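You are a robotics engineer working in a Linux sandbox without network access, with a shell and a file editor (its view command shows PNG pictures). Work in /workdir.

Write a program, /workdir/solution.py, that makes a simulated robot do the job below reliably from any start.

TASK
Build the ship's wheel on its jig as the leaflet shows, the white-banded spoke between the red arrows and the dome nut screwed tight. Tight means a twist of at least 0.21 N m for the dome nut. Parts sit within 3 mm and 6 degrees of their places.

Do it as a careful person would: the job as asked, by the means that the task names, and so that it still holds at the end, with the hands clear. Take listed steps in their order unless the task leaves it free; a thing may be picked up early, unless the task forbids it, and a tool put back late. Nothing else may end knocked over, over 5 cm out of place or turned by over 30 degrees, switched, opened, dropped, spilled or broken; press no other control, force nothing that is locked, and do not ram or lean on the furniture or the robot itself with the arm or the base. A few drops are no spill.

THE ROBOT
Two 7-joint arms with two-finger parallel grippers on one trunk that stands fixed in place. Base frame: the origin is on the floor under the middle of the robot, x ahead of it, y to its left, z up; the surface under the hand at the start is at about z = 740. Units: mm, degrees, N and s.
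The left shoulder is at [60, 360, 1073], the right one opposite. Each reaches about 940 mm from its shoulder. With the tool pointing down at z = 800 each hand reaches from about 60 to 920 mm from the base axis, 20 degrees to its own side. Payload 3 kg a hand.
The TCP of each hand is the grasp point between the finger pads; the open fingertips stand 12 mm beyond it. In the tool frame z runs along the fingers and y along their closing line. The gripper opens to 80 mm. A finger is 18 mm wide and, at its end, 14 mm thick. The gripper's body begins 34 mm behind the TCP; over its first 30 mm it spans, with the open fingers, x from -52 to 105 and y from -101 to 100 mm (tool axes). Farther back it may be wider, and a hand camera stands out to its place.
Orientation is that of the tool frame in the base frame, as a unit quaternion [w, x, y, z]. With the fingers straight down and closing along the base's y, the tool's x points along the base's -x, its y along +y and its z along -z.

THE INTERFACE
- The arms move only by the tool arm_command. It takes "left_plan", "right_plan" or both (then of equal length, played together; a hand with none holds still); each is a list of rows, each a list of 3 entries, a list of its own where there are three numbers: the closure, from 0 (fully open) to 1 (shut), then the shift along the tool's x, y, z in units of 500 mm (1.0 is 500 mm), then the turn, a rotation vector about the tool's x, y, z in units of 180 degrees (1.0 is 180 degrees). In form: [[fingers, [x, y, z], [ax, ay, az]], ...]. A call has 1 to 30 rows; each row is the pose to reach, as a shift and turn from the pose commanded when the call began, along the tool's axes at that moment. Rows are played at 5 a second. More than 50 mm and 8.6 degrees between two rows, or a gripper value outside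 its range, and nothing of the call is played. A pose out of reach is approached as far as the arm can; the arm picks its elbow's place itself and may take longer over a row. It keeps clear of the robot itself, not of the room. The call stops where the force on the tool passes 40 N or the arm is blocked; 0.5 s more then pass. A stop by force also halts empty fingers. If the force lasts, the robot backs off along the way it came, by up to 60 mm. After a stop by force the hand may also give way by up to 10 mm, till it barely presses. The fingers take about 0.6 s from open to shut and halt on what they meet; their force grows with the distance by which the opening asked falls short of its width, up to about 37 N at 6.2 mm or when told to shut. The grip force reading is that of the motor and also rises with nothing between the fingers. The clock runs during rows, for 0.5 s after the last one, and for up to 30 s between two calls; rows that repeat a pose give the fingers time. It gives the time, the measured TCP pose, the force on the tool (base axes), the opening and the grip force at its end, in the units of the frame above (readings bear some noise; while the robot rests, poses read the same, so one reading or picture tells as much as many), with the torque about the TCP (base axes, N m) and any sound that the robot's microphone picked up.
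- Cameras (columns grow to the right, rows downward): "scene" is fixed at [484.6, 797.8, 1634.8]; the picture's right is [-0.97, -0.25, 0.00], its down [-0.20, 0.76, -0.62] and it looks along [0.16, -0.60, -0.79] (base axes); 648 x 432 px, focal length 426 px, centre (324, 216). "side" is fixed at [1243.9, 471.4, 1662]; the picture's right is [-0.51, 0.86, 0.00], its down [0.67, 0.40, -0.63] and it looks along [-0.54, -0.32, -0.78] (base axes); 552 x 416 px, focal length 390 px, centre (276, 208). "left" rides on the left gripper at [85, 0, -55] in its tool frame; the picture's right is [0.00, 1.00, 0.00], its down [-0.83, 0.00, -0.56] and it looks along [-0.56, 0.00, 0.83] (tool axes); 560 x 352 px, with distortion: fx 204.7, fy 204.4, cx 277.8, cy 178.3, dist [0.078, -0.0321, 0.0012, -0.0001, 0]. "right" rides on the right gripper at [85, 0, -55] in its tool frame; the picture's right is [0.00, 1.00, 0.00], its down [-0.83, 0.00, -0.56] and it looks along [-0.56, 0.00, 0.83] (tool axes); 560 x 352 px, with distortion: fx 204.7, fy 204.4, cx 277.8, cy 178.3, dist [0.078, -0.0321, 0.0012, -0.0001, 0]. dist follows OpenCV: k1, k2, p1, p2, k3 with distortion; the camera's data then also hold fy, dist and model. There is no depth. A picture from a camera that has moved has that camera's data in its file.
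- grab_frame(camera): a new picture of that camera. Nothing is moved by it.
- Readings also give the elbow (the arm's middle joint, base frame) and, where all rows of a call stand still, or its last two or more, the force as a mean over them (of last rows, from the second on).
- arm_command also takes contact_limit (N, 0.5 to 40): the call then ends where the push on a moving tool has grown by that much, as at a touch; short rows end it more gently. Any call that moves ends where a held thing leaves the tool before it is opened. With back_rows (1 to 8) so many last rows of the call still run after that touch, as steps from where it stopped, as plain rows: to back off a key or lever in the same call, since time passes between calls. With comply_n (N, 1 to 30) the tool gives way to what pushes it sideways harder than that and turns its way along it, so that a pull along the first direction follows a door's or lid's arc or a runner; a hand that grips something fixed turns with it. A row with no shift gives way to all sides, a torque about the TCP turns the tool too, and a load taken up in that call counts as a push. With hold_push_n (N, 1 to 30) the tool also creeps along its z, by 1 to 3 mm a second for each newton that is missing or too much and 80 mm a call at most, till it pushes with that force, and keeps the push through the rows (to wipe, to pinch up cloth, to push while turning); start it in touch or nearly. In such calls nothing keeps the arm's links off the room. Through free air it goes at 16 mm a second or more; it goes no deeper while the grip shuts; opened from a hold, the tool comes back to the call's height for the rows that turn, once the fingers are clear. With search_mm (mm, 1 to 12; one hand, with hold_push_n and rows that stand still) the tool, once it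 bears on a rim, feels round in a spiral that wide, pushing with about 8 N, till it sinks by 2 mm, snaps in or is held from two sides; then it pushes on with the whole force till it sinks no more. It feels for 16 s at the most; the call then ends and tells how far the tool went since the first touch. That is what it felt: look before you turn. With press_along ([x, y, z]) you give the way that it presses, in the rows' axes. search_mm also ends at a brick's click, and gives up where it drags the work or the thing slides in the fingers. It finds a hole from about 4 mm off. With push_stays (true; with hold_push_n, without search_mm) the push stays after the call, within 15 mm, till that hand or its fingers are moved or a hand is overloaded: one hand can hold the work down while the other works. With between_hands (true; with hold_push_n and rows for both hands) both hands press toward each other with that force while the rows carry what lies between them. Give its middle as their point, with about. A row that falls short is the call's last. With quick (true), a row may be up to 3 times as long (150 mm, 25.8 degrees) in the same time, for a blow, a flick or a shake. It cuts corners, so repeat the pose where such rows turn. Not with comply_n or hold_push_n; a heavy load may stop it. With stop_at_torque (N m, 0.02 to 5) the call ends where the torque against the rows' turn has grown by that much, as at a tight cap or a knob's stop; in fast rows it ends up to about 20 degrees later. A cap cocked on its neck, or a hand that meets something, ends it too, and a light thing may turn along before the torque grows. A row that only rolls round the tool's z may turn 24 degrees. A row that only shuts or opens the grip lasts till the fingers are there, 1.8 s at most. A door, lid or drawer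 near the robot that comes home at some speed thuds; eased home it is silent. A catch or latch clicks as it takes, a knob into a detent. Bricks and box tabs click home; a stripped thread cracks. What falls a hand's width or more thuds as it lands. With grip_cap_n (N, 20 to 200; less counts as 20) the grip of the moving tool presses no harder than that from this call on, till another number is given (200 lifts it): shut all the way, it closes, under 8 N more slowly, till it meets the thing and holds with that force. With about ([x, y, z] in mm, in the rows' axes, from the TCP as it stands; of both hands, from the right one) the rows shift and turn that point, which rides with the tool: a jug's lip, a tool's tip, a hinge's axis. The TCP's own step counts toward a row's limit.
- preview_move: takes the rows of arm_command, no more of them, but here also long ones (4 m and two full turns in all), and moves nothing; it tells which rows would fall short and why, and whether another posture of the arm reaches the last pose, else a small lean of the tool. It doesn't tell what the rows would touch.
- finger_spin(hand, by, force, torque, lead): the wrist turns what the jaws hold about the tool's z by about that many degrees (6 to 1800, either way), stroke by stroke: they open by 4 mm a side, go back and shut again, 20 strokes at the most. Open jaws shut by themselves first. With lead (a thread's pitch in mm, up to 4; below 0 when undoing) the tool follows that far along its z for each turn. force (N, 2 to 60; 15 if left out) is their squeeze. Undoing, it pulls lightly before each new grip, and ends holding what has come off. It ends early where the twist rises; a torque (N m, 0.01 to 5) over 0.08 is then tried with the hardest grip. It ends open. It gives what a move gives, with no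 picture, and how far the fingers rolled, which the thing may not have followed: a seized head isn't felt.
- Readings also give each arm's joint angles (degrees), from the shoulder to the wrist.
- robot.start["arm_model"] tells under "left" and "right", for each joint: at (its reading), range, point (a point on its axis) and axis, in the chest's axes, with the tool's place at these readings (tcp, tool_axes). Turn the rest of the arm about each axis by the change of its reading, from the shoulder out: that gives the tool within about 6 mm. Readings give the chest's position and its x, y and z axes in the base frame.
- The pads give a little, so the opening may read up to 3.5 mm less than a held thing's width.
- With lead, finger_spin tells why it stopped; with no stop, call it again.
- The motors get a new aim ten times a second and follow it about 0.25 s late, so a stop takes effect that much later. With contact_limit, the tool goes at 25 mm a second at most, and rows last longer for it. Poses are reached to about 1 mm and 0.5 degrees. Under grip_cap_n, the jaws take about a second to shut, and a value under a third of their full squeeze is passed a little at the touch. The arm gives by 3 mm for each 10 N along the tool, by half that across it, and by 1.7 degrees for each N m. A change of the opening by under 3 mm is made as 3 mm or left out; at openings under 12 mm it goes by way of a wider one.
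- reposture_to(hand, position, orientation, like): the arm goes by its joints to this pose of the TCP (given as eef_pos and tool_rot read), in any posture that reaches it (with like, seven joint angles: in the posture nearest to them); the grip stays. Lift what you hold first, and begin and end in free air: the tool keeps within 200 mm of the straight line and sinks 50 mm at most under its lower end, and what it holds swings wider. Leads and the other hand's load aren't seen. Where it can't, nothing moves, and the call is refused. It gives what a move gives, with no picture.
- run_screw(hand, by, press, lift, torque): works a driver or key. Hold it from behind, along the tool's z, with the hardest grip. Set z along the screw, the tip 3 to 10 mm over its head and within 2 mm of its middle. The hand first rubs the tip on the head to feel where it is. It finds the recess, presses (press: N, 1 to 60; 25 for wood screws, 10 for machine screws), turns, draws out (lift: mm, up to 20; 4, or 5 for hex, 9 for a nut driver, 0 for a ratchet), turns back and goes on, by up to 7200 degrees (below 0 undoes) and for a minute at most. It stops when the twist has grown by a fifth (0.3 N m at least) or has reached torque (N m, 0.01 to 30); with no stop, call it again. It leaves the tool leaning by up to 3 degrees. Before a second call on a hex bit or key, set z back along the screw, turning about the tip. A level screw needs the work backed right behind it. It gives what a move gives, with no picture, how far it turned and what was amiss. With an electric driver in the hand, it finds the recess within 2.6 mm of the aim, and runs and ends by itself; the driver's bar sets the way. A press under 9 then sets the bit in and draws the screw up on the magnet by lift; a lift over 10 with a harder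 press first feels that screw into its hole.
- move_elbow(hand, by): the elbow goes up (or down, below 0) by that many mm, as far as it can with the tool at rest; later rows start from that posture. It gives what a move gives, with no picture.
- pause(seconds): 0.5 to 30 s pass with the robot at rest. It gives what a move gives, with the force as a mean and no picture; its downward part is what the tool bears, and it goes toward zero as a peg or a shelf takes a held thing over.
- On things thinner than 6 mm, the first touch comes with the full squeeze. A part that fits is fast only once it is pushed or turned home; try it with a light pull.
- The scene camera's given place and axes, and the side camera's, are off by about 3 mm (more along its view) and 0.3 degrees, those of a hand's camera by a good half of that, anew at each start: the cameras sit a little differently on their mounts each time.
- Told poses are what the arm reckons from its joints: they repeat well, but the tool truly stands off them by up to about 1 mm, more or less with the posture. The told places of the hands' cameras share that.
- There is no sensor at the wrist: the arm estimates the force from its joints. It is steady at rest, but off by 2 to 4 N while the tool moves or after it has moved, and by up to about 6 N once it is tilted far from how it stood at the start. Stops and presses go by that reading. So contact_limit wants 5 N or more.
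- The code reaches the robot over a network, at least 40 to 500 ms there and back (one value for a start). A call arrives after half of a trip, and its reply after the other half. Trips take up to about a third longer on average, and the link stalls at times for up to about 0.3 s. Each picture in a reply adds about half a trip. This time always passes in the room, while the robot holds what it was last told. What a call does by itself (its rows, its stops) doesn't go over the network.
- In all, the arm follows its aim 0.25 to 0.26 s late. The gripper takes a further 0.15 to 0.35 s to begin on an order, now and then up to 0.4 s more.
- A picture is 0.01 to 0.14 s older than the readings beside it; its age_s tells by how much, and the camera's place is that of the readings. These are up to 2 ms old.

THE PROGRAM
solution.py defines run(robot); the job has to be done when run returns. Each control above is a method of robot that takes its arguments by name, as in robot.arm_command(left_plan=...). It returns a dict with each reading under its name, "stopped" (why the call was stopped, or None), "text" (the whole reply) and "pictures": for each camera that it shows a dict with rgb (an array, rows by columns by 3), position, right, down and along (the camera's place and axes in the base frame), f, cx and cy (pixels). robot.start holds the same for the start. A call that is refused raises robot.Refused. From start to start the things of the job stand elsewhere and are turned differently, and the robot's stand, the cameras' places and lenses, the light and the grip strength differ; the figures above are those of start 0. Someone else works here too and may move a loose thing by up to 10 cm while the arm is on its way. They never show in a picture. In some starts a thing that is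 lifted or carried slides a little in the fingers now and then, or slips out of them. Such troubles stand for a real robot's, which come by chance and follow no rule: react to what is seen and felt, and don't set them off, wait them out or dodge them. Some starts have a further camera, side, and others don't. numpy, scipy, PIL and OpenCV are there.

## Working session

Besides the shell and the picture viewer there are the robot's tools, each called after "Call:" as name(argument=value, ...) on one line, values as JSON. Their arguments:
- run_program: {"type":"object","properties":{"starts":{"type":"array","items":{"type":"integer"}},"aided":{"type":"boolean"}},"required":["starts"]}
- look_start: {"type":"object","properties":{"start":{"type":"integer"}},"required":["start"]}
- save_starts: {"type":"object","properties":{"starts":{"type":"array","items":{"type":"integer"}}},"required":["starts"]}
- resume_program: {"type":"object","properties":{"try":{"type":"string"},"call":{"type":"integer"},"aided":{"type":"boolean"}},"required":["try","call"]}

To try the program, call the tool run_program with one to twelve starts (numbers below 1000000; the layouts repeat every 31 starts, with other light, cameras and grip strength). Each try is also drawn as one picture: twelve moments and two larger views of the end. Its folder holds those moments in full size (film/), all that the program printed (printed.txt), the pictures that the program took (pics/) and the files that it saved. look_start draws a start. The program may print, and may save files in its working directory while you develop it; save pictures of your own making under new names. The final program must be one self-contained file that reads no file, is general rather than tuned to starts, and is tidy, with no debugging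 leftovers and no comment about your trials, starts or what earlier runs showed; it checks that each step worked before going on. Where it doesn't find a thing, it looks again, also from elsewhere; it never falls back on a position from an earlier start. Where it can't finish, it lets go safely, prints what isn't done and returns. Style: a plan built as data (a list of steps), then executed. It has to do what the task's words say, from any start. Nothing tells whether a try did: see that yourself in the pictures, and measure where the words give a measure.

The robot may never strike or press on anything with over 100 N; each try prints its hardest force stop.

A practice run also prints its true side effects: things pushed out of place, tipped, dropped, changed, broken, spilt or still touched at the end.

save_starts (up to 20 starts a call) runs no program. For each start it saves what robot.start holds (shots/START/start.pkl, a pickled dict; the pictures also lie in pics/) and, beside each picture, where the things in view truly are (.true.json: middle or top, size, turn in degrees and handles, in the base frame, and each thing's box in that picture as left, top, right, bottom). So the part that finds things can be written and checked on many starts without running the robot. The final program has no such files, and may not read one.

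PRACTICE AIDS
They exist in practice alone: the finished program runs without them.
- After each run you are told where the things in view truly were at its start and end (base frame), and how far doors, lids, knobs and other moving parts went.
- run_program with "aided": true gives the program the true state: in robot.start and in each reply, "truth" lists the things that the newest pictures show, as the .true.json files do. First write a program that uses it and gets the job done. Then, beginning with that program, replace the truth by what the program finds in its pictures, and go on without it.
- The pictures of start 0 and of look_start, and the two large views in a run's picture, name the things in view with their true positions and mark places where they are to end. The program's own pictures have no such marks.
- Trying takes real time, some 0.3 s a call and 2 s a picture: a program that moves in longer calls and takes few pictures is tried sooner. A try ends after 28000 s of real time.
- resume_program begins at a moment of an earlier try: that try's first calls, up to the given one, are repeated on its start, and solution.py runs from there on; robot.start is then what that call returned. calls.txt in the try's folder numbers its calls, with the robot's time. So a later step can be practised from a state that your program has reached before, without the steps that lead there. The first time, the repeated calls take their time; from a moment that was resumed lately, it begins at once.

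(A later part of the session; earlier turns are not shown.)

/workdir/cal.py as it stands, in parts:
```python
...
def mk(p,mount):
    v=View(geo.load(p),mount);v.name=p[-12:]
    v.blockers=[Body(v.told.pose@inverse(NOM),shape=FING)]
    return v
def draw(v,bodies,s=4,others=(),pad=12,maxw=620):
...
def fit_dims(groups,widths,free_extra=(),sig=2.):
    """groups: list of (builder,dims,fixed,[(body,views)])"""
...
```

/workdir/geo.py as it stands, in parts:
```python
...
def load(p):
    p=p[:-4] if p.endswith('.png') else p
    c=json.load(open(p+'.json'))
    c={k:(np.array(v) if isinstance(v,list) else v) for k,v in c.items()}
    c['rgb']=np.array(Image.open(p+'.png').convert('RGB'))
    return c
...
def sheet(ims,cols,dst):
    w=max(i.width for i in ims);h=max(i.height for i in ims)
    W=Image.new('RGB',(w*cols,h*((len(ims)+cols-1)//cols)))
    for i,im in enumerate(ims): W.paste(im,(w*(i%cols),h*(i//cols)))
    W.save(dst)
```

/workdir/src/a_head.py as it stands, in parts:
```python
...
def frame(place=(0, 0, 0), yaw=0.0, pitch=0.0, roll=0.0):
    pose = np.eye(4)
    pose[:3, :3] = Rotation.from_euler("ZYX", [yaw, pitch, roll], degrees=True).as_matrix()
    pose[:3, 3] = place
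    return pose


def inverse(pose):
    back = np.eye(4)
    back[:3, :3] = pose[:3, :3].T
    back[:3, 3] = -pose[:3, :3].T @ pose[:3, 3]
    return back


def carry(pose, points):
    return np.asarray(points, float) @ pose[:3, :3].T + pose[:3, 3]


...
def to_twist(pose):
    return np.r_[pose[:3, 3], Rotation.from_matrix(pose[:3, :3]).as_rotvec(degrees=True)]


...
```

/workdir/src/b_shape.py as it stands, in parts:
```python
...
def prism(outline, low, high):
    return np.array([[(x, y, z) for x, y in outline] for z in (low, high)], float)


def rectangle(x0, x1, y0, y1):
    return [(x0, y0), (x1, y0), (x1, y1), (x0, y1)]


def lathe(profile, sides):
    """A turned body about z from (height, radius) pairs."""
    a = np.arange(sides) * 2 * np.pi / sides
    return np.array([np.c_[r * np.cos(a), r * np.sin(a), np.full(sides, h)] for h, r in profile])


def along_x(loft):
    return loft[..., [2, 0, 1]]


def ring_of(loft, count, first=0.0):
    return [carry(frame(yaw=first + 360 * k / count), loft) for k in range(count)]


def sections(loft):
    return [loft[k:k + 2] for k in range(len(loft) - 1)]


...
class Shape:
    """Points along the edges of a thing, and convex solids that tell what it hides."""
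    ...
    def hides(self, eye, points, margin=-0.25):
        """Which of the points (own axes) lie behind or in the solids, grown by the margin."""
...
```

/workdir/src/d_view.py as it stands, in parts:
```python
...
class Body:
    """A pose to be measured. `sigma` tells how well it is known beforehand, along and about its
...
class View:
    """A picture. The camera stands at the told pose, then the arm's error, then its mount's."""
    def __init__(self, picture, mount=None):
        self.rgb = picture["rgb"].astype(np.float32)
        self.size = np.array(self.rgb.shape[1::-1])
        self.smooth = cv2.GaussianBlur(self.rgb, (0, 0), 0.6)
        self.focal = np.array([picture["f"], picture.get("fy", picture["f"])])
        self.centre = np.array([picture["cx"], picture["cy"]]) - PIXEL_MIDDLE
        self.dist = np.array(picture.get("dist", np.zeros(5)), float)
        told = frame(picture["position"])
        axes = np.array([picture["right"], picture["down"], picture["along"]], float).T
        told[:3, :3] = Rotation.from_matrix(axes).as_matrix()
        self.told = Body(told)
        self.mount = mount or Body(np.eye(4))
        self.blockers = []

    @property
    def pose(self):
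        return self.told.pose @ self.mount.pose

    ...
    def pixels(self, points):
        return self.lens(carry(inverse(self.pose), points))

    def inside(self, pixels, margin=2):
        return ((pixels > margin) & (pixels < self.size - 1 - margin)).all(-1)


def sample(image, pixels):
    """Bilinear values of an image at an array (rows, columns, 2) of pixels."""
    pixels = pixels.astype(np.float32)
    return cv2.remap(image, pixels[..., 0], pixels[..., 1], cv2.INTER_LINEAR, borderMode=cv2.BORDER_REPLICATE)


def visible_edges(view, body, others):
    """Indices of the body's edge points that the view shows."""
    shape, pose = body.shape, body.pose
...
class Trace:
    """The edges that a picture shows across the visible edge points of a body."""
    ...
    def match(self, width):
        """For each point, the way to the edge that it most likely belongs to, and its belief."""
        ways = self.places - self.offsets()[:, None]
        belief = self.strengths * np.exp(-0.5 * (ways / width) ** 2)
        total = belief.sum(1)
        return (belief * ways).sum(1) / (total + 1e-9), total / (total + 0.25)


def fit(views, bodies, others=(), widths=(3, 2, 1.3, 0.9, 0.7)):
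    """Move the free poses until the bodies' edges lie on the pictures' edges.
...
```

View /workdir/v/a.png

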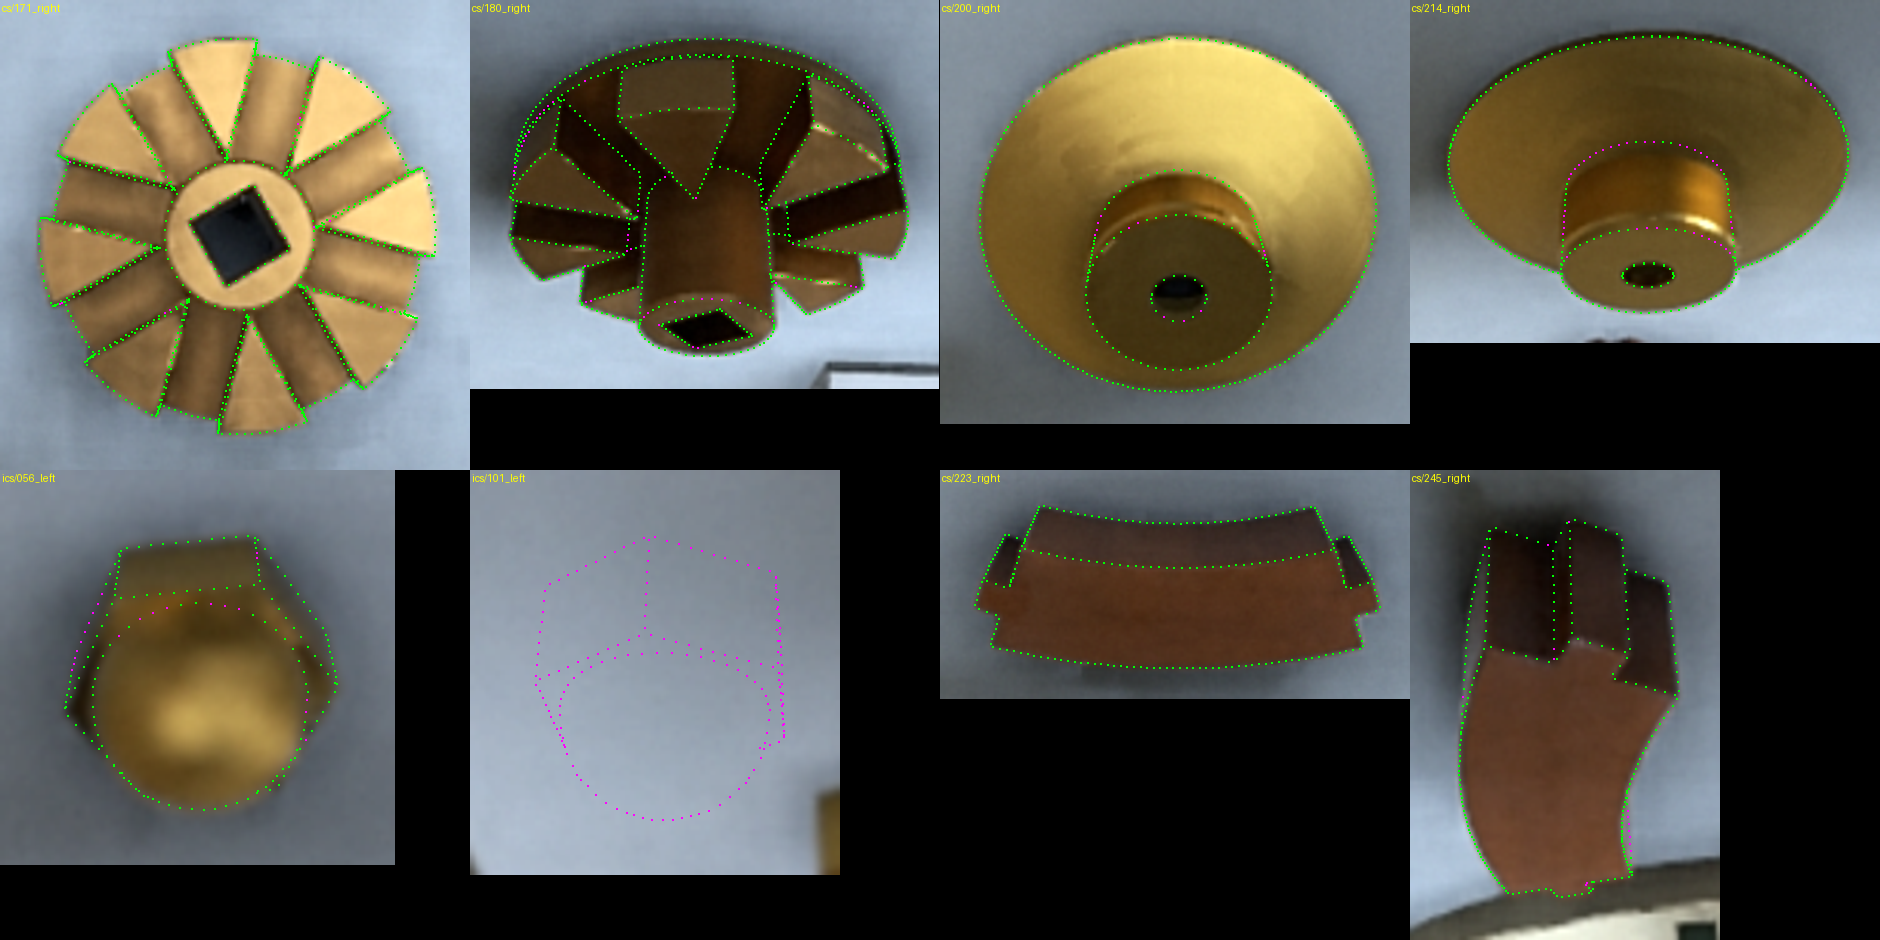

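View /workdir/v/b.png

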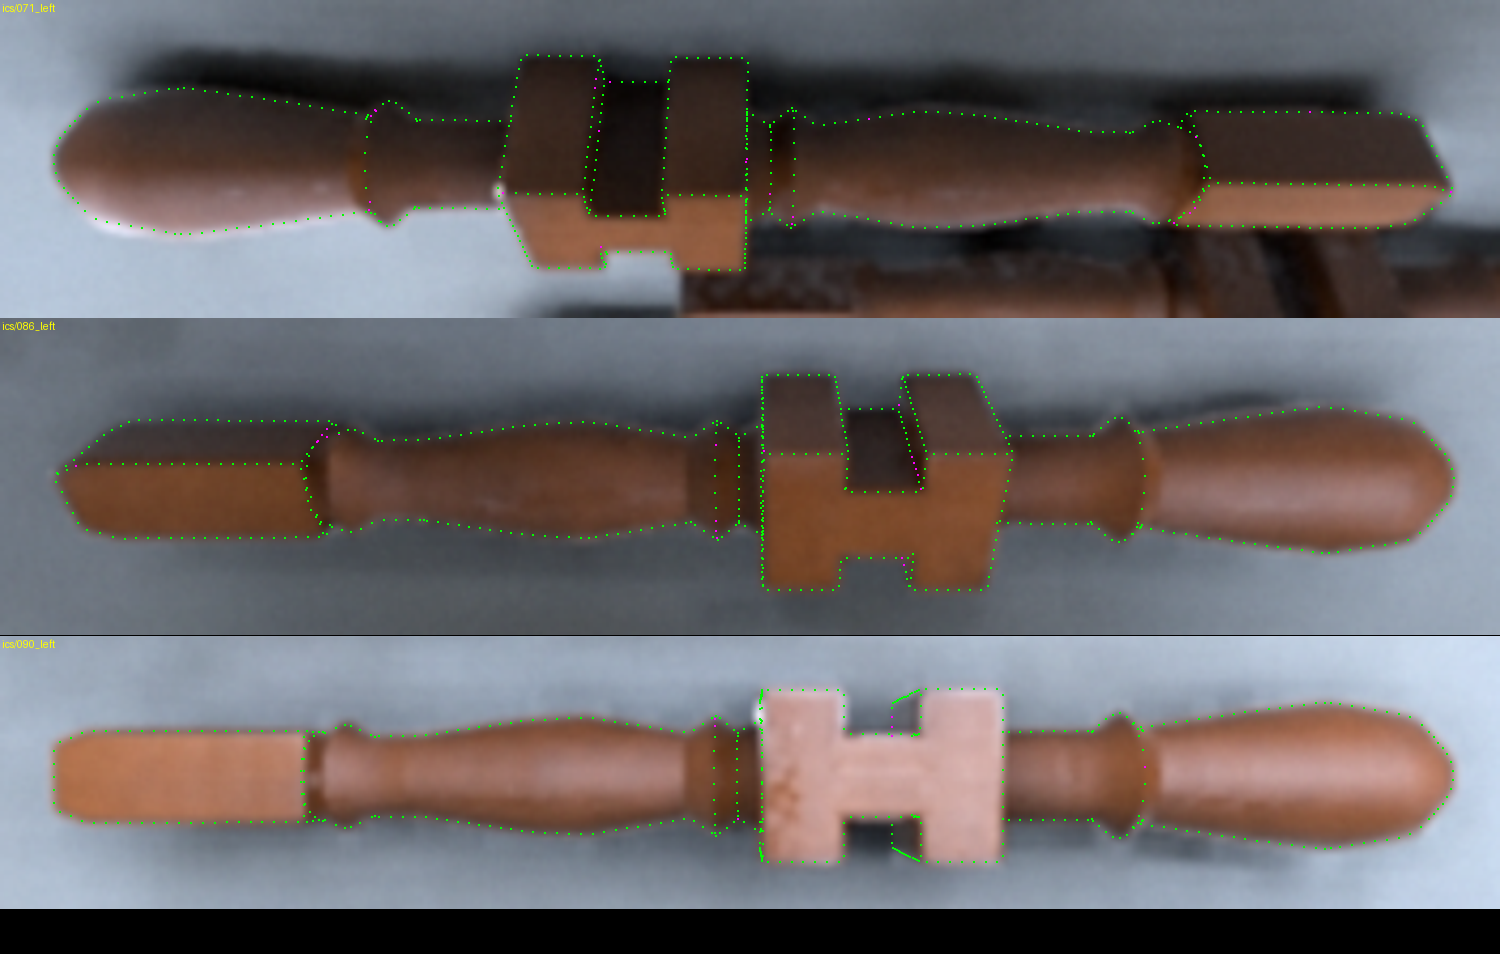

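```bash
cd /workdir; cat > c3.py <<'E'
exec(open('cal.py').read())
import json
import matplotlib
E
python3 c3.py 2>&1 | tail -1; cat > c3.py <<'E'
exec(open('cal.py').read())
ims=[]
for s,c in [(0,'left'),(1,'right'),(5,'left'),(7,'right'),(12,'left'),(15,'right'),(17,'left'),(22,'right'),(27,'left')]:
    rgb=cv2.GaussianBlur(geo.load(f'shots/{s}/pics/000_{c}')['rgb'].astype(np.float32),(0,0),.8)+4
    a=np.log(rgb[...,0]/rgb[...,1]);b=np.log(rgb[...,1]/rgb[...,2])
    H,_,_=np.histogram2d(-b.ravel(),a.ravel(),bins=(160,120),range=[[-1.3,.3],[-.4,.8]])
    im=Image.fromarray(np.clip(np.log1p(H)*40,0,255).astype(np.uint8)).resize((360,480),Image.NEAREST).convert('RGB')
    d=ImageDraw.Draw(im)
    for x in np.arange(-.4,.8,.2): d.line([(x+.4)*300,0,(x+.4)*300,480],fill=(0,90,0));d.text(((x+.4)*300,0),'%.1f'%x)
    for y in np.arange(-.2,1.3,.2): d.line([0,(1.3-y)*300,360,(1.3-y)*300],fill=(0,90,0));d.text((0,(1.3-y)*300),'%.1f'%y)
    d.text((300,460),f'{s}{c}');ims.append(im)
geo.sheet(ims,5,'v/a.png')
E
python3 c3.py
```

```text
ModuleNotFoundError: No module named 'matplotlib'
```

View /workdir/v/a.png

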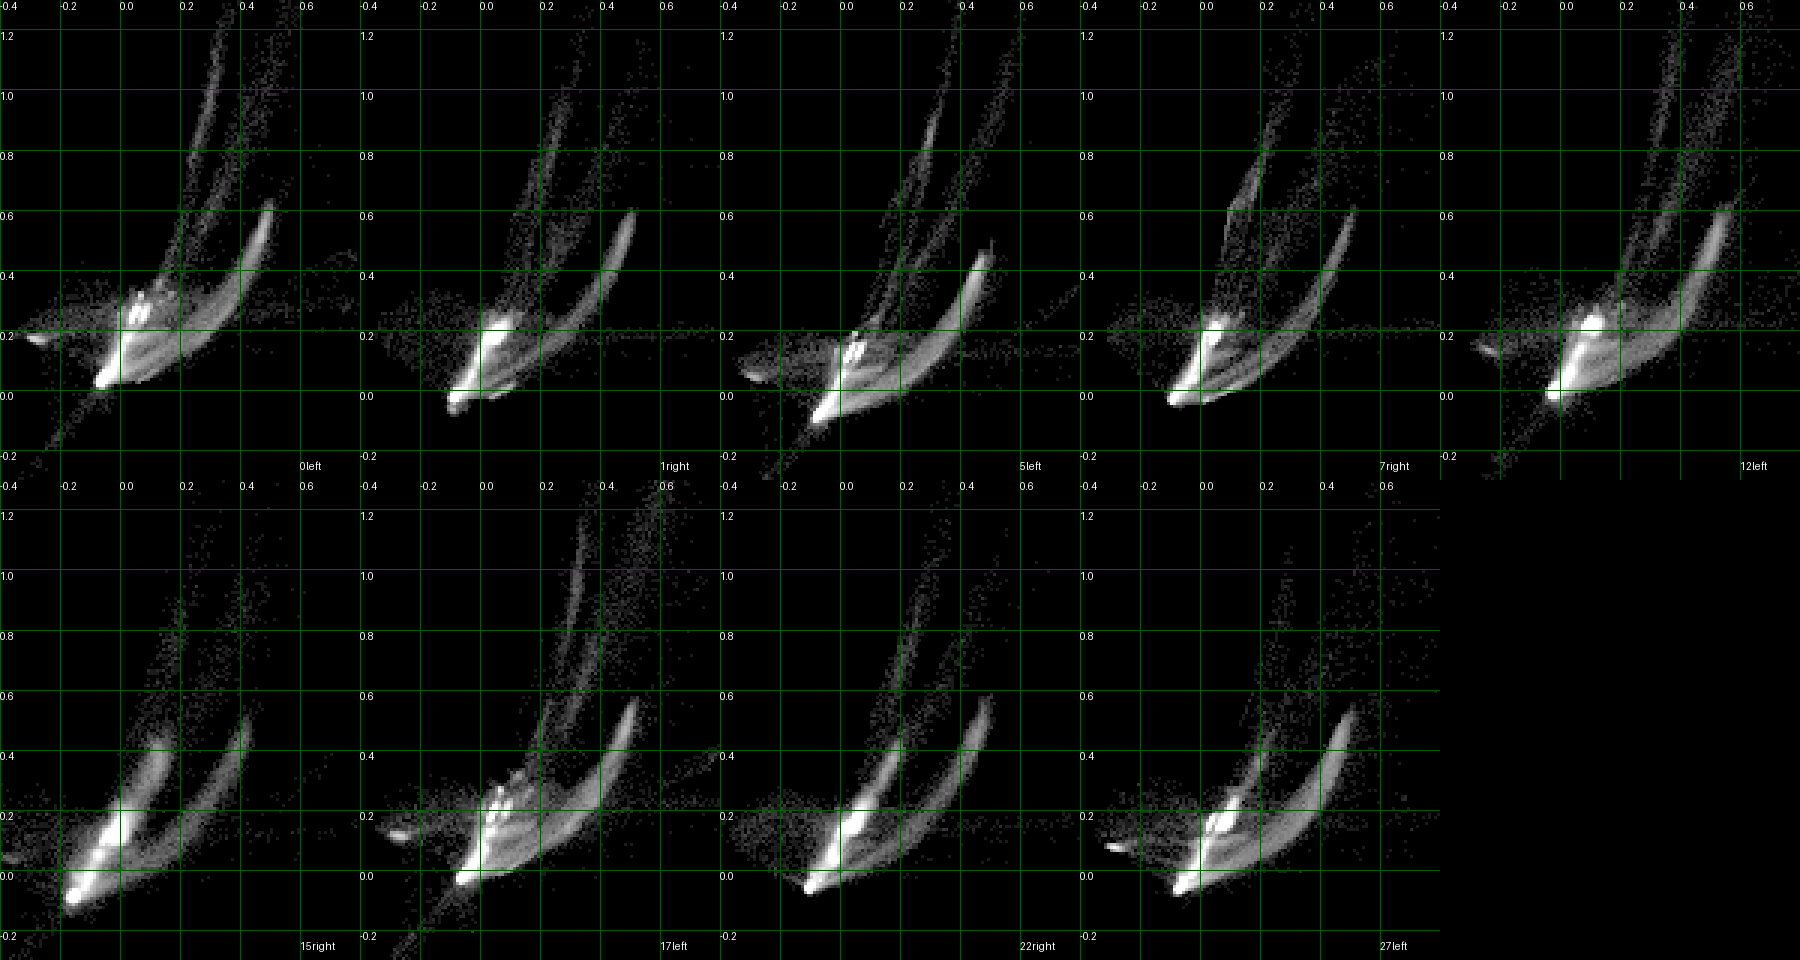

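```bash
cd /workdir; cat > c4.py <<'E'
exec(open('cal.py').read())
mR=Body(np.eye(4),[0]*6);mR.twist[:]=[-.99,2.03,-2.98,-.3,.1,-.08]
Q='runs/005_start5/pics/%03d_'
vc=[mk(Q%i+'right',mR) for i in (200,205,209,214,218)]
for v in vc: v.told.sigma[:]=[.4,.4,.4,.05,.05,.05]
def cap(d,counts=None):
    disc=lathe([(0,d['R']),(d['t'],d['R']),(d['t2'],d['br']),(d['H']-d['c'],d['br']),(d['H'],d['br']-d['c'])],48)
    return Shape([disc,lathe([(d['H'],d['q']),(d['H']+.05,d['q'])],16)],sections(disc[:,::2]),counts=counts)
for t2 in (3,6):
  CAP=dict(R=43.3,t=1.6,t2=t2,br=18.5,H=22,q=5.4,c=.8)
  cp=Body(frame([571,-310.3,739.8],0),[6,6,.3,0,0,0],cap(CAP))
  fit_dims([(cap,CAP,(),[(cp,vc)])],[1.3]*5+[.9]*5+[.7]*10);print(to_twist(cp.pose))
geo.sheet([draw(v,[cp],s=5,maxw=600) for v in (vc[0],vc[3],vc[4])],3,'v/a.png')
E
python3 c4.py
```

```text
cap {'R': 43.22, 't': 1.67, 't2': 4.94, 'br': 18.37, 'H': 22.37, 'q': 5.41, 'c': 0.34}
rms 0.29647216603473125
[ 570.91 -310.33  739.77    0.      0.      0.  ]
cap {'R': 43.22, 't': 1.68, 't2': 4.96, 'br': 18.37, 'H': 22.38, 'q': 5.41, 'c': 0.34}
rms 0.29446243577471254
[ 570.9  -310.33  739.77    0.      0.      0.  ]
```

View /workdir/v/a.png

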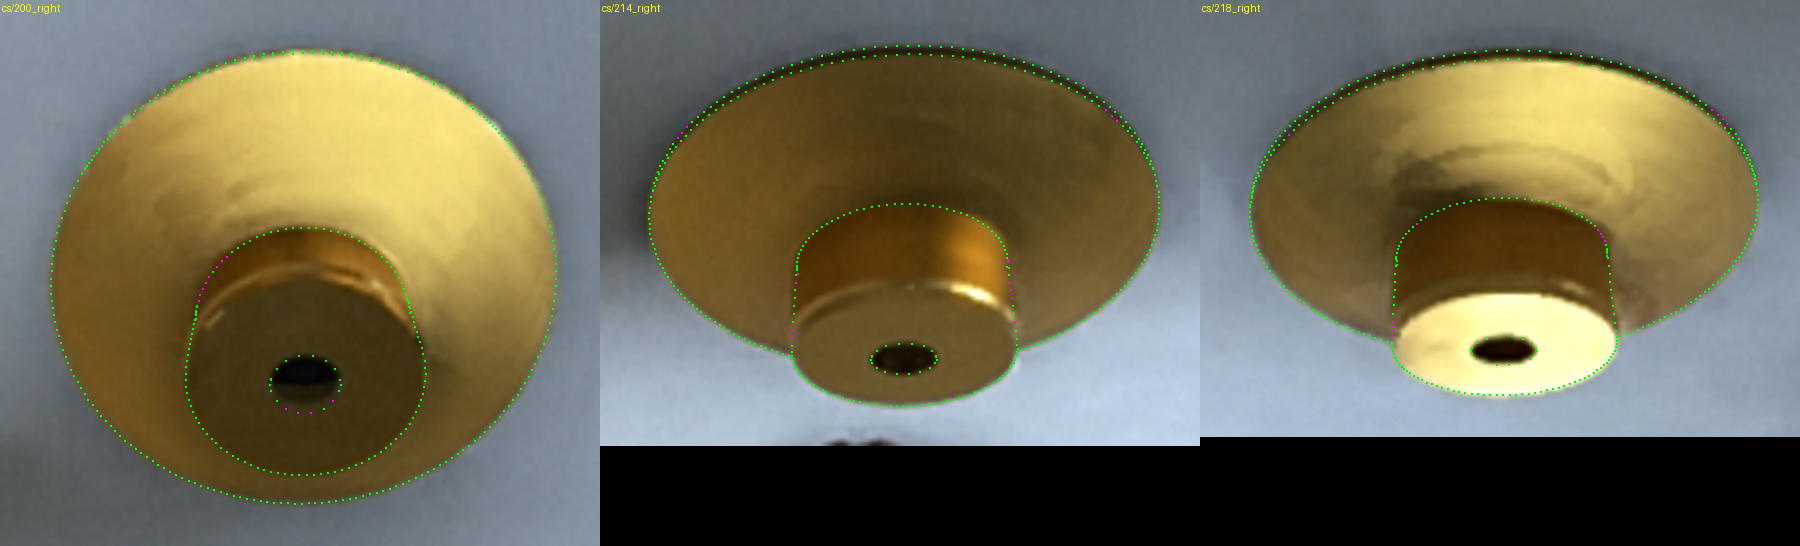

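```bash
cd /workdir; cat > src/c_parts.py <<'E'
# ---------------------------------------------------------------------------------------------
# The parts of the kit and the robot's fingers

TABLE_HEIGHT = 740.0
JIG_THICKNESS = 12.0
JIG_RADIUS = 157.4
STUD_HEIGHT = 52.0
RIM_RADIUS = 119.6
PIXEL_MIDDLE = 0.5


def jig_shape():
    pegs = []
    for y in (12.0, -12.0):
        peg = np.r_[prism(rectangle(135, 146.7, y - 5, y + 5), 0, 12.2),
                    prism(rectangle(137.3, 144.4, y - 2.7, y + 2.7), 0, 15)[1:]]
        pegs += ring_of(peg, 8)
    marks = [prism(outline, 0, 0.05) for outline in (
        rectangle(50.3, 100, -5.8, 5.8),
        [(142.3, 22.5), (155, 42), (129.6, 42)], [(142.3, -22.5), (129.6, -42), (155, -42)])]
    post = [prism(rectangle(-6.5, 6.5, -6.5, 6.5), 0, 17.7), lathe([(17.7, 4.7), (STUD_HEIGHT, 4.7)], 16)]
    disc = lathe([(-JIG_THICKNESS, JIG_RADIUS), (0, JIG_RADIUS)], 96)
    return Shape(pegs + marks + post + [disc], pegs + post + [disc[:, ::4]])


def hub_shape():
    spread = math.radians(13.1)
    wedge = [(17.9, 0)] + [(41.8 * math.cos(a), 41.8 * math.sin(a)) for a in np.linspace(-spread, spread, 4)]
    wedges = ring_of(prism(wedge, 4, 15.8), 8, 22.5)
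    disc, boss = lathe([(0, 42.2), (4, 42.2)], 48), lathe([(4, 13.65), (35.2, 13.65)], 24)
    return Shape(wedges + [disc, boss, hub_bore()], wedges + [disc[:, ::2], boss])


def hub_bore():
    return prism(rectangle(-6.9, 6.9, -6.9, 6.9), 35.2, 35.25)


def spoke_shape():
    """x runs from the tenon to the handle; the origin is the middle of the notched block."""
    half = [(-14.9, -10.8), (-4.7, -10.8), (-4.7, -5.2), (4.7, -5.2), (4.7, -10.8), (14.9, -10.8)]
    block = prism(half + [(-x, -y) for x, y in half], -10.7, 10.7)
    boxes = [prism(rectangle(*box), -10.7, 10.7)
             for box in ((-14.9, -4.7, -10.8, 10.8), (-4.7, 4.7, -5.2, 5.2), (4.7, 14.9, -10.8, 10.8))]
    tenon = prism([(-103.9, -4), (-99.9, -5.8), (-73.6, -5.8), (-73.6, 5.8), (-99.9, 5.8), (-103.9, 4)], -5.8, 5.2)
    shaft = [(-73.6, 5.8), (-70.3, 7), (-67.1, 5.4), (-60.8, 5.45), (-46.7, 7.5), (-38.6, 8),
             (-24.7, 5.8), (-21, 8), (-18.1, 6), (-14.9, 6.2)]
    handle = [(14.9, 6), (30.1, 6), (33.1, 8.5), (35.6, 6.4), (49.3, 8.4), (59.9, 9.8), (69, 8.3),
              (73.2, 4.6), (75, 0.8)]
    turned = [along_x(lathe(profile, 24)) for profile in (shaft, handle)]
    return Shape([block, tenon] + turned, boxes + [tenon] + [s for t in turned for s in sections(t[:, ::3])])


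def segment_shape():
    """x points away from the wheel's middle."""
    half, gap = math.radians(22.5), 11.7
    radial, across = np.array([math.cos(half), math.sin(half)]), np.array([math.sin(half), -math.cos(half)])

    def arc(radius):
        end = half - math.asin(gap / radius)
        return [(radius * math.cos(a) - RIM_RADIUS, radius * math.sin(a)) for a in np.linspace(-end, end, 9)]

    outer, inner = arc(RIM_RADIUS + 12.85), arc(RIM_RADIUS - 12.85)
    tenon = [tuple(radial * (RIM_RADIUS + r) + across * off - (RIM_RADIUS, 0))
             for r, off in ((3.7, gap), (3.7, 6.6), (-3.7, 6.6), (-3.7, gap))]
    mirrored = [(x, -y) for x, y in tenon[::-1]]
    pieces = [[inner[k], outer[k], outer[k + 2], inner[k + 2]] for k in range(0, 8, 2)] + [tenon, mirrored]
    return Shape([prism(outer + tenon + inner[::-1] + mirrored, -9.7, 9.7)], [prism(p, -9.7, 9.7) for p in pieces])


def cap_shape():
    body = lathe([(0, 43.2), (1.7, 43.2), (5, 18.4), (22.3, 18.3)], 48)
    return Shape([body, lathe([(22.3, 5.4), (22.35, 5.4)], 16)], sections(body[:, ::2]))


def nut_shape():
    hexagon = ring_of(lathe([(0, 16), (13.6, 16)], 6), 1, 30)[0]
    dome = lathe([(13.6, 12.5)] + [(14.5 + 12.2 * math.sin(a), 12.5 * math.cos(a))
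                                   for a in np.radians([0, 17, 34, 51, 68, 85])], 24)
    return Shape([hexagon, dome], [hexagon, dome[:, ::2]])


def finger_shape(opening):
    """Both fingers and the front of the gripper's body, in the tool's axes."""
    y = opening / 2
    pad = prism(rectangle(-9, 9, y, y + 14), -12, 12)
    shank = np.array([[(u, v, z) for u, v in rectangle(-w, w, y + near, y + far)]
                      for z, w, near, far in ((-45, 11, 3, 28), (-10, 9, 3, 15))], float)
    bodies = ring_of(pad, 2) + ring_of(shank, 2) + [prism(rectangle(-30, 22, -100, 100), -90, -45)]
    return Shape(bodies, bodies, spacing=20)


@dataclass(eq=False)
class Kind:
    name: str
    shape: Shape
    stuff: str          # "wood" or "brass"
    rest: float         # height of its origin over what it lies on
    top: float          # height of its top over its origin
    period: float       # it fits the same after this turn about its z; 0 if it is round
    width: float        # between the fingers
    grip_height: float  # of the grasp point over its origin
    grip_turn: float    # from its x to the tool's x
    grip_period: float  # further grips lie this far round


JIG = jig_shape()
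HUB = Kind("hub", hub_shape(), "brass", 0, 35.2, 90, 27.3, 30, 0, 45)
SPOKE = Kind("spoke", spoke_shape(), "wood", 11, 11, 360, 21.6, 4, 0, 180)
SEGMENT = Kind("segment", segment_shape(), "wood", 10, 10, 360, 25.7, 5, 90, 180)
CAP = Kind("cap", cap_shape(), "brass", 0, 22.3, 0, 36.8, 18.5, 0, 45)
NUT = Kind("nut", nut_shape(), "brass", 0, 26.7, 60, 27.7, 13.5, 90, 60)
BORE = Shape([hub_bore()], [hub_bore()], spacing=0.8)


E
python3 - <<'E'
import re
s=open('/workdir/src/d_view.py').read()
s=s.replace('''        self.blockers = []

''','''        self.blockers = []
        logs = np.log(self.smooth + 4)
        self.tint = logs[..., :2] - logs[..., 1:]

''')
s=s.replace('''    def inside(self, pixels, margin=2):
        return ((pixels > margin) & (pixels < self.size - 1 - margin)).all(-1)
''','''    def inside(self, pixels, margin=2):
        return ((pixels > margin) & (pixels < self.size - 1 - margin)).all(-1)

    def shows(self, points, others=()):
        """Which points lie in the picture with nothing known in front of them."""
        shown = self.inside(self.pixels(points))
        for other in self.blockers + list(others):
            to_other = inverse(other.pose)
            eye = carry(to_other, self.pose[:3, 3])
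            shown[shown] = ~other.shape.hides(eye, carry(to_other, points[shown]), 1.5)
        return shown
''')
open('/workdir/src/d_view.py','w').write(s)
E
cat > src/e_find.py <<'E'
# ---------------------------------------------------------------------------------------------
# Finding things by their colour and outline

CELL = 2.0


def ramp(value, low, high):
    return np.clip((value - low) / (high - low), 0, 1)


def table_tint(views):
    """The table is the bluest of the large, evenly tinted areas."""
    tints = np.concatenate([v.tint[::2, ::2][v.smooth[::2, ::2, 1] > 60] for v in views])
    counts, reds, yellows = np.histogram2d(tints[:, 0], tints[:, 1], bins=60, range=[[-0.3, 0.3]] * 2)
    counts = cv2.GaussianBlur(counts, (0, 0), 1.2)
    peaks = np.argwhere((counts >= cv2.dilate(counts, np.ones((5, 5)))) & (counts > 0.2 * counts.max()))
    i, j = min(peaks, key=lambda peak: peak.sum())
    return np.array([reds[i], yellows[j]]) + 0.005


def stuff_of(tint, stuff):
    """How much tints (red over green, green over blue, less the table's) look like that stuff."""
    red, yellow = tint[..., 0], tint[..., 1]
    if stuff == "wood":
        return ramp(red - 0.5 * yellow, 0.04, 0.11) * ramp(red - 0.7 * yellow, 0, 0.08) * ramp(red, 0.85, 0.7)
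    if stuff == "brass":
        return ramp(yellow, 0.38, 0.58) * ramp(0.85 * yellow - red, 0, 0.1)
    if stuff == "plywood":
        return ramp(yellow, 0.1, 0.18) * ramp(yellow, 0.5, 0.4) * ramp(red - 0.5 * yellow, 0.12, 0.05)
    if stuff == "red":
        return ramp(red - 0.7 * yellow, 0.35, 0.6)
    return ramp(np.hypot(red, yellow), 0.13, 0.08)


class Chart:
    """What several views show of a level plane, drawn as seen from above."""

    def __init__(self, views, low, high, height):
        self.low = np.array(low, float)
        xs, ys = (np.arange(a, b, CELL) for a, b in zip(low, high))
        grid = np.stack(np.meshgrid(xs, ys, [height], indexing="ij"), -1)[:, :, 0]
        self.tints, self.weights = [], []
        for view in views:
            sight = grid - view.pose[:3, 3]
            sharpness = (np.abs(sight[..., 2]) / np.linalg.norm(sight, axis=-1) ** 2 * 300) ** 3
            coarse = view.shows(grid[::3, ::3].reshape(-1, 3)).reshape(grid[::3, ::3].shape[:2])
            coarse = cv2.erode(coarse.astype(np.uint8), np.ones((3, 3), np.uint8))
            shown = coarse.repeat(3, 0).repeat(3, 1)[:len(xs), :len(ys)]
            self.tints.append(sample(view.tint, view.pixels(grid)) - view.table)
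            self.weights.append(shown * sharpness)
        self.seen = sum(self.weights) > 0.01

    def layer(self, stuff):
        total = sum(w * stuff_of(t, stuff) for t, w in zip(self.tints, self.weights))
        return (total / (sum(self.weights) + 1e-3)).astype(np.float32)

    def place(self, cell):
        return self.low + CELL * np.array(cell)

    def cell(self, place):
        return np.round((np.asarray(place)[..., :2] - self.low) / CELL).astype(int)


def footprint(shape, pose, low, size):
    """The cells, counted from the corner `low`, that a shape covers."""
    mask = np.zeros(size, np.uint8)
    for solid in shape.solids:
        cells = (carry(pose, solid.reshape(-1, 3))[:, :2] - low) / CELL
        cv2.fillConvexPoly(mask, cv2.convexHull(np.round(cells[:, ::-1] * 16).astype(np.int32)), 1, shift=4)
    return mask


def disc(radius):
    return cv2.getStructuringElement(cv2.MORPH_ELLIPSE, (2 * round(radius / CELL) + 1,) * 2)


def outline_peaks(chart, layer, shape, yaws, least, most):
    """Places and turns at which the shape's footprint is filled and its surroundings are not."""
    half = int((shape.radius + np.linalg.norm(shape.middle[:2]) + 16) / CELL)
    best, turns = np.zeros(layer.shape, np.float32), np.zeros(layer.shape)
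    for yaw in yaws:
        inner = footprint(shape, frame(yaw=yaw), np.full(2, -half * CELL), (2 * half + 1,) * 2)
        ring = cv2.dilate(inner, disc(10)) - cv2.dilate(inner, disc(2))
        score = cv2.filter2D(layer, -1, inner / inner.sum() - ring / ring.sum(), borderType=cv2.BORDER_CONSTANT)
        turns[score > best] = yaw
        best = np.maximum(best, score)
    cells = np.argwhere((best > least) & (best >= cv2.dilate(best, disc(14))))
    cells = sorted(cells, key=lambda cell: -best[tuple(cell)])[:most]
    return [(chart.place(cell), turns[tuple(cell)]) for cell in cells]


def find_jig(views, low, high):
    """The jig as a measured body, or None."""
    height = TABLE_HEIGHT + JIG_THICKNESS
    chart = Chart(views, low, high, height)
    red = chart.layer("red")
    for place, _ in outline_peaks(chart, chart.layer("plywood"), JIG, [0], 0.3, 3):
        ways = chart.place(np.argwhere(red > 0.4)) - place
        ways = ways[np.linalg.norm(ways, axis=1) < JIG_RADIUS + 5]
        if len(ways) > 20:
            x, y = np.median(ways, axis=0)
            jig = Body(frame([*place, height], math.degrees(math.atan2(y, x))), (8, 8, 3, 0, 0, 5), JIG)
            if fit(best_views(views, jig, 3), [jig], widths=(4, 3, 2, 1.3, 0.9))[0] > 0.5:
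                return jig
    return None


def best_views(views, body, count):
    """The views that show most of the body, and from nearest."""
    points = carry(body.pose, body.shape.points[::17])

    def worth(view):
        return view.shows(points).mean() ** 3 / np.linalg.norm(view.pose[:3, 3] - body.pose[:3, 3]) ** 2

    ranked = sorted(((worth(view), k) for k, view in enumerate(views)), reverse=True)
    return [views[k] for value, k in ranked[:count] if value > 0.2 * ranked[0][0]]


def stuff_at(views, points, stuff, others=()):
    """How much the points that the views show look like that stuff, on average."""
    values = [np.zeros(0)]
    for view in views:
        shown = points[view.shows(points, others)]
        if len(shown):
            values.append(stuff_of(sample(view.tint, view.pixels(shown)[None])[0] - view.table, stuff))
    return float(np.concatenate(values).sum() / (len(np.concatenate(values)) + 1))


def core_points(shape):
    """Points spread through the inside of a shape."""
    middles = [(solid.reshape(-1, 3), solid.reshape(-1, 3).mean(0)) for solid in shape.solids]
    return np.concatenate([middle + 0.6 * (corners[::max(len(corners) // 12, 1)] - middle)
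                           for corners, middle in middles])


def measure(views, kind, pose, sigma, others=(), widths=(3, 2, 1.3, 0.9, 0.7)):
    """Fit a part to the views from a first guess. Returns its pose and a score from 0 to 1."""
    body = Body(pose, sigma, kind.shape)
    if not kind.period:
        body.sigma[5] = 0
    share = fit(views, [body], others, widths)[0]
    filled = stuff_at(views, carry(body.pose, core_points(kind.shape)), kind.stuff, others)
    return body.pose, min(share, 1.0) * float(ramp(filled, 0.1, 0.55))


def overlap(kind_a, pose_a, kind_b, pose_b):
    low, size = pose_a[:2, 3] - 120, (120, 120)
    a, b = footprint(kind_a.shape, pose_a, low, size), footprint(kind_b.shape, pose_b, low, size)
    return (a & b).sum() / max(min(a.sum(), b.sum()), 1)


def square_up(views, pose):
    """The hub's slots repeat every 45 degrees, but its square bore only every 90."""
    choices = [pose, pose @ frame(yaw=45)]
    shares = [fit(views, [Body(choice, shape=BORE)], widths=(0.7,))[0] for choice in choices]
    return choices[int(np.argmax(shares))]


def find_parts(views, kinds, low, high, floor, others=()):
    """Parts that lie flat at the height `floor`, as (kind, pose, score), best first."""
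    chart = Chart(views, low, high, floor + 11)
    layers = {stuff: chart.layer(stuff) for stuff in ("wood", "brass")}
    searches = {SPOKE: (range(0, 360, 4), 14), SEGMENT: (range(0, 360, 10), 26),
                HUB: ([0], 3), CAP: ([0], 3), NUT: ([0], 6)}
    found = []
    for kind in sorted(kinds, key=lambda k: -k.shape.radius):
        for place, yaw in outline_peaks(chart, layers[kind.stuff], kind.shape, searches[kind][0], 0.22, searches[kind][1]):
            pose = frame([*place, floor + kind.rest], yaw)
            if any(score > 0.6 and overlap(kind, pose, other, at) > 0.4 and other.shape.radius > 1.2 * kind.shape.radius
                   for other, at, score in found):
                continue
            guesses = {SPOKE: [np.eye(4), frame((-29, 0, 0), 180)], SEGMENT: [np.eye(4), frame((-3, 0, 0), 180)],
                       HUB: [frame(yaw=a) for a in (0, 15, 30)], NUT: [frame(yaw=a) for a in (0, 20, 40)]}
            near = best_views(views, Body(pose, shape=kind.shape), 2)
            tries = [measure(near, kind, pose @ guess, (5, 5, 1, 0, 0, 8), others, (4, 2.5, 1.5, 0.9))
                     for guess in guesses.get(kind, [np.eye(4)])]
            pose, score = max(tries, key=lambda t: t[1])
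            if score > 0.4:
                found.append((kind, square_up(near, pose) if kind is HUB else pose, score))
    kept = []
    for kind, pose, score in sorted(found, key=lambda f: -f[2] * f[0].shape.radius ** 0.3):
        if all(overlap(kind, pose, other, at) < 0.3 for other, at, _ in kept):
            kept.append((kind, pose, score))
    return kept


def band_of(views, pose):
    """How little the middle of a spoke's shaft looks like wood."""
    points = carry(pose, [(x, y, 3) for x in np.linspace(-50, -35, 8) for y in (-3, 0, 3)])
    return 1 - stuff_at(best_views(views, Body(pose, shape=SPOKE.shape), 2), points, "wood")


E
cat > dev.py <<'E'
import glob,os,sys,time,json,pickle
os.environ.setdefault('OMP_NUM_THREADS','1');os.environ.setdefault('OPENBLAS_NUM_THREADS','1')
for _f in sorted(glob.glob('/workdir/src/*.py')): exec(compile(open(_f).read(),_f,'exec'))
import geo
from PIL import Image, ImageDraw
np.set_printoptions(precision=2,suppress=True,linewidth=200)
NOM=frame([85,0,-54.6]);NOM[:3,:3]=np.array([[0,1,0],[-.8273,0,-.5618],[-.5618,0,.8273]]).T
def mk(p,mount=None,gap=80):
    v=View(geo.load(p),mount);v.name=p.split('/')[-1]
    if 'left' in p or 'right' in p: v.blockers=[Body(v.told.pose@inverse(NOM),shape=finger_shape(gap))]
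    v.table=table_tint([v])
    return v
def draw(v,bodies,s=4,others=(),pad=12,maxw=620,full=False):
    P=[];G=[]
    for b in bodies:
        t=Trace(v,b,list(bodies)+list(others),3)
        if len(t.index): P.append(t.origin);G.append(t.match(.7)[1])
    if not P: return Image.fromarray(v.rgb.astype(np.uint8))
    P=np.concatenate(P);G=np.concatenate(G)
    if full: pad=999
    lo=np.maximum(P.min(0)-pad,0).astype(int);hi=np.minimum(P.max(0)+pad,v.size).astype(int)
    s=min(s,maxw/(hi-lo).max())
    im=Image.fromarray(np.clip(v.rgb*1.3,0,255).astype(np.uint8)).crop((*lo,*hi));im=im.resize((int(im.width*s),int(im.height*s)),Image.BICUBIC)
    d=ImageDraw.Draw(im)
    for p,g in zip((P-lo+.5)*s,G): d.point([p[0],p[1]],fill=(0,255,0) if g>.4 else (255,0,255))
    d.text((2,2),getattr(v,'name',''),fill=(255,255,0))
    return im
def truth(s):
    T={}
    for f in glob.glob(f'/workdir/shots/{s}/pics/*.true.json'):
        for t in json.load(open(f))['things']: T[(t['name'],tuple(t['centre']))]=t
    return list(T.values())
E
cat > c5.py <<'E'
exec(open('dev.py').read())
out={}
for s in range(int(sys.argv[1]),31,2):
    t0=time.time()
    V=[mk(f'shots/{s}/pics/000_{c}') for c in ('scene','side','left','right')]
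    J=find_jig(V,(200,-600),(1050,700))
    F=find_parts(V,[SPOKE,SEGMENT,HUB,CAP,NUT],(200,-600),(1050,700),740)
    out[s]=(J.pose if J else None,[(k.name,p,sc) for k,p,sc in F])
    print(s,'jig',to_twist(J.pose)[[0,1,2,5]] if J else None,[sum(k is K for k,_,_ in F) for K in (SPOKE,SEGMENT,HUB,CAP,NUT)],'%.1fs'%(time.time()-t0),flush=True)
pickle.dump(out,open(f'lay{sys.argv[1]}.pkl','wb'))
E
(python3 c5.py 0 > o0.txt 2>&1 & python3 c5.py 1 > o1.txt 2>&1; wait); cat o0.txt o1.txt | sort -n
```

```text
0 jig [687.04 120.62 753.11  -0.12] [8, 8, 1, 1, 1] 5.3s
1 jig [535.29  68.09 749.54  -0.08] [8, 8, 0, 2, 1] 4.9s
2 jig [635.38  69.11 750.18  -0.01] [8, 8, 0, 2, 1] 4.7s
3 jig [584.88 118.13 748.04  -0.1 ] [8, 10, 1, 1, 2] 5.1s
4 jig [681.38  71.09 754.68   0.01] [8, 8, 1, 1, 1] 4.7s
5 jig [483.57 121.09 753.46  -0.23] [8, 8, 0, 2, 1] 5.1s
6 jig [586.48 121.36 750.47  -0.09] [8, 8, 0, 2, 1] 5.0s
7 jig [582.98 117.85 753.4    0.17] [8, 9, 1, 1, 1] 5.2s
8 jig [584.52  69.87 753.68   0.15] [7, 10, 1, 1, 1] 4.9s
9 jig [587.22 120.95 749.63   0.05] [7, 9, 1, 1, 1] 5.6s
10 jig [587.11 118.66 752.36  -0.05] [8, 8, 1, 1, 1] 4.9s
11 jig [685.24 116.41 753.79  -0.02] [7, 8, 0, 1, 3] 4.9s
12 jig [635.67 118.77 749.71   0.15] [8, 9, 1, 1, 1] 5.1s
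13 jig [481.94 119.72 753.5    0.15] [8, 7, 1, 1, 1] 4.8s
14 jig [683.26  71.46 754.18   0.08] [8, 8, 0, 2, 1] 4.6s
15 jig [733.96  21.69 754.01   0.06] [7, 9, 1, 1, 1] 4.4s
16 jig [684.86 121.56 753.5    0.15] [8, 7, 0, 2, 1] 4.5s
17 jig [636.79 119.89 748.35  -0.04] [8, 8, 1, 1, 1] 4.3s
18 jig [682.18 116.6  750.02   0.22] [7, 9, 1, 1, 1] 4.6s
19 jig [484.39  19.88 751.74   0.13] [8, 8, 1, 1, 1] 4.4s
20 jig [635.21  68.29 750.91  -0.05] [8, 8, 1, 1, 1] 4.6s
21 jig [636.08  71.14 749.87  -0.07] [8, 8, 0, 2, 1] 3.9s
22 jig [735.65  68.85 749.69  -0.04] [8, 8, 0, 2, 1] 4.7s
23 jig [634.52 120.66 750.61   0.04] [7, 9, 0, 2, 1] 4.5s
24 jig [686.27  68.64 752.21  -0.04] [8, 8, 1, 1, 2] 4.7s
25 jig [534.42  69.83 749.29  -0.08] [7, 10, 1, 1, 1] 4.9s
26 jig [686.53 121.09 745.23   0.24] [8, 8, 0, 2, 1] 4.8s
27 jig [686.05 123.43 752.65   0.06] [7, 9, 1, 1, 1] 4.6s
28 jig [484.08 118.81 755.38  -0.25] [5, 13, 1, 1, 1] 5.1s
29 jig [534.4   71.8  749.48   0.3 ] [7, 9, 0, 2, 1] 4.6s
30 jig [585.12 118.48 750.07  -0.15] [7, 10, 1, 1, 1] 4.2s
```

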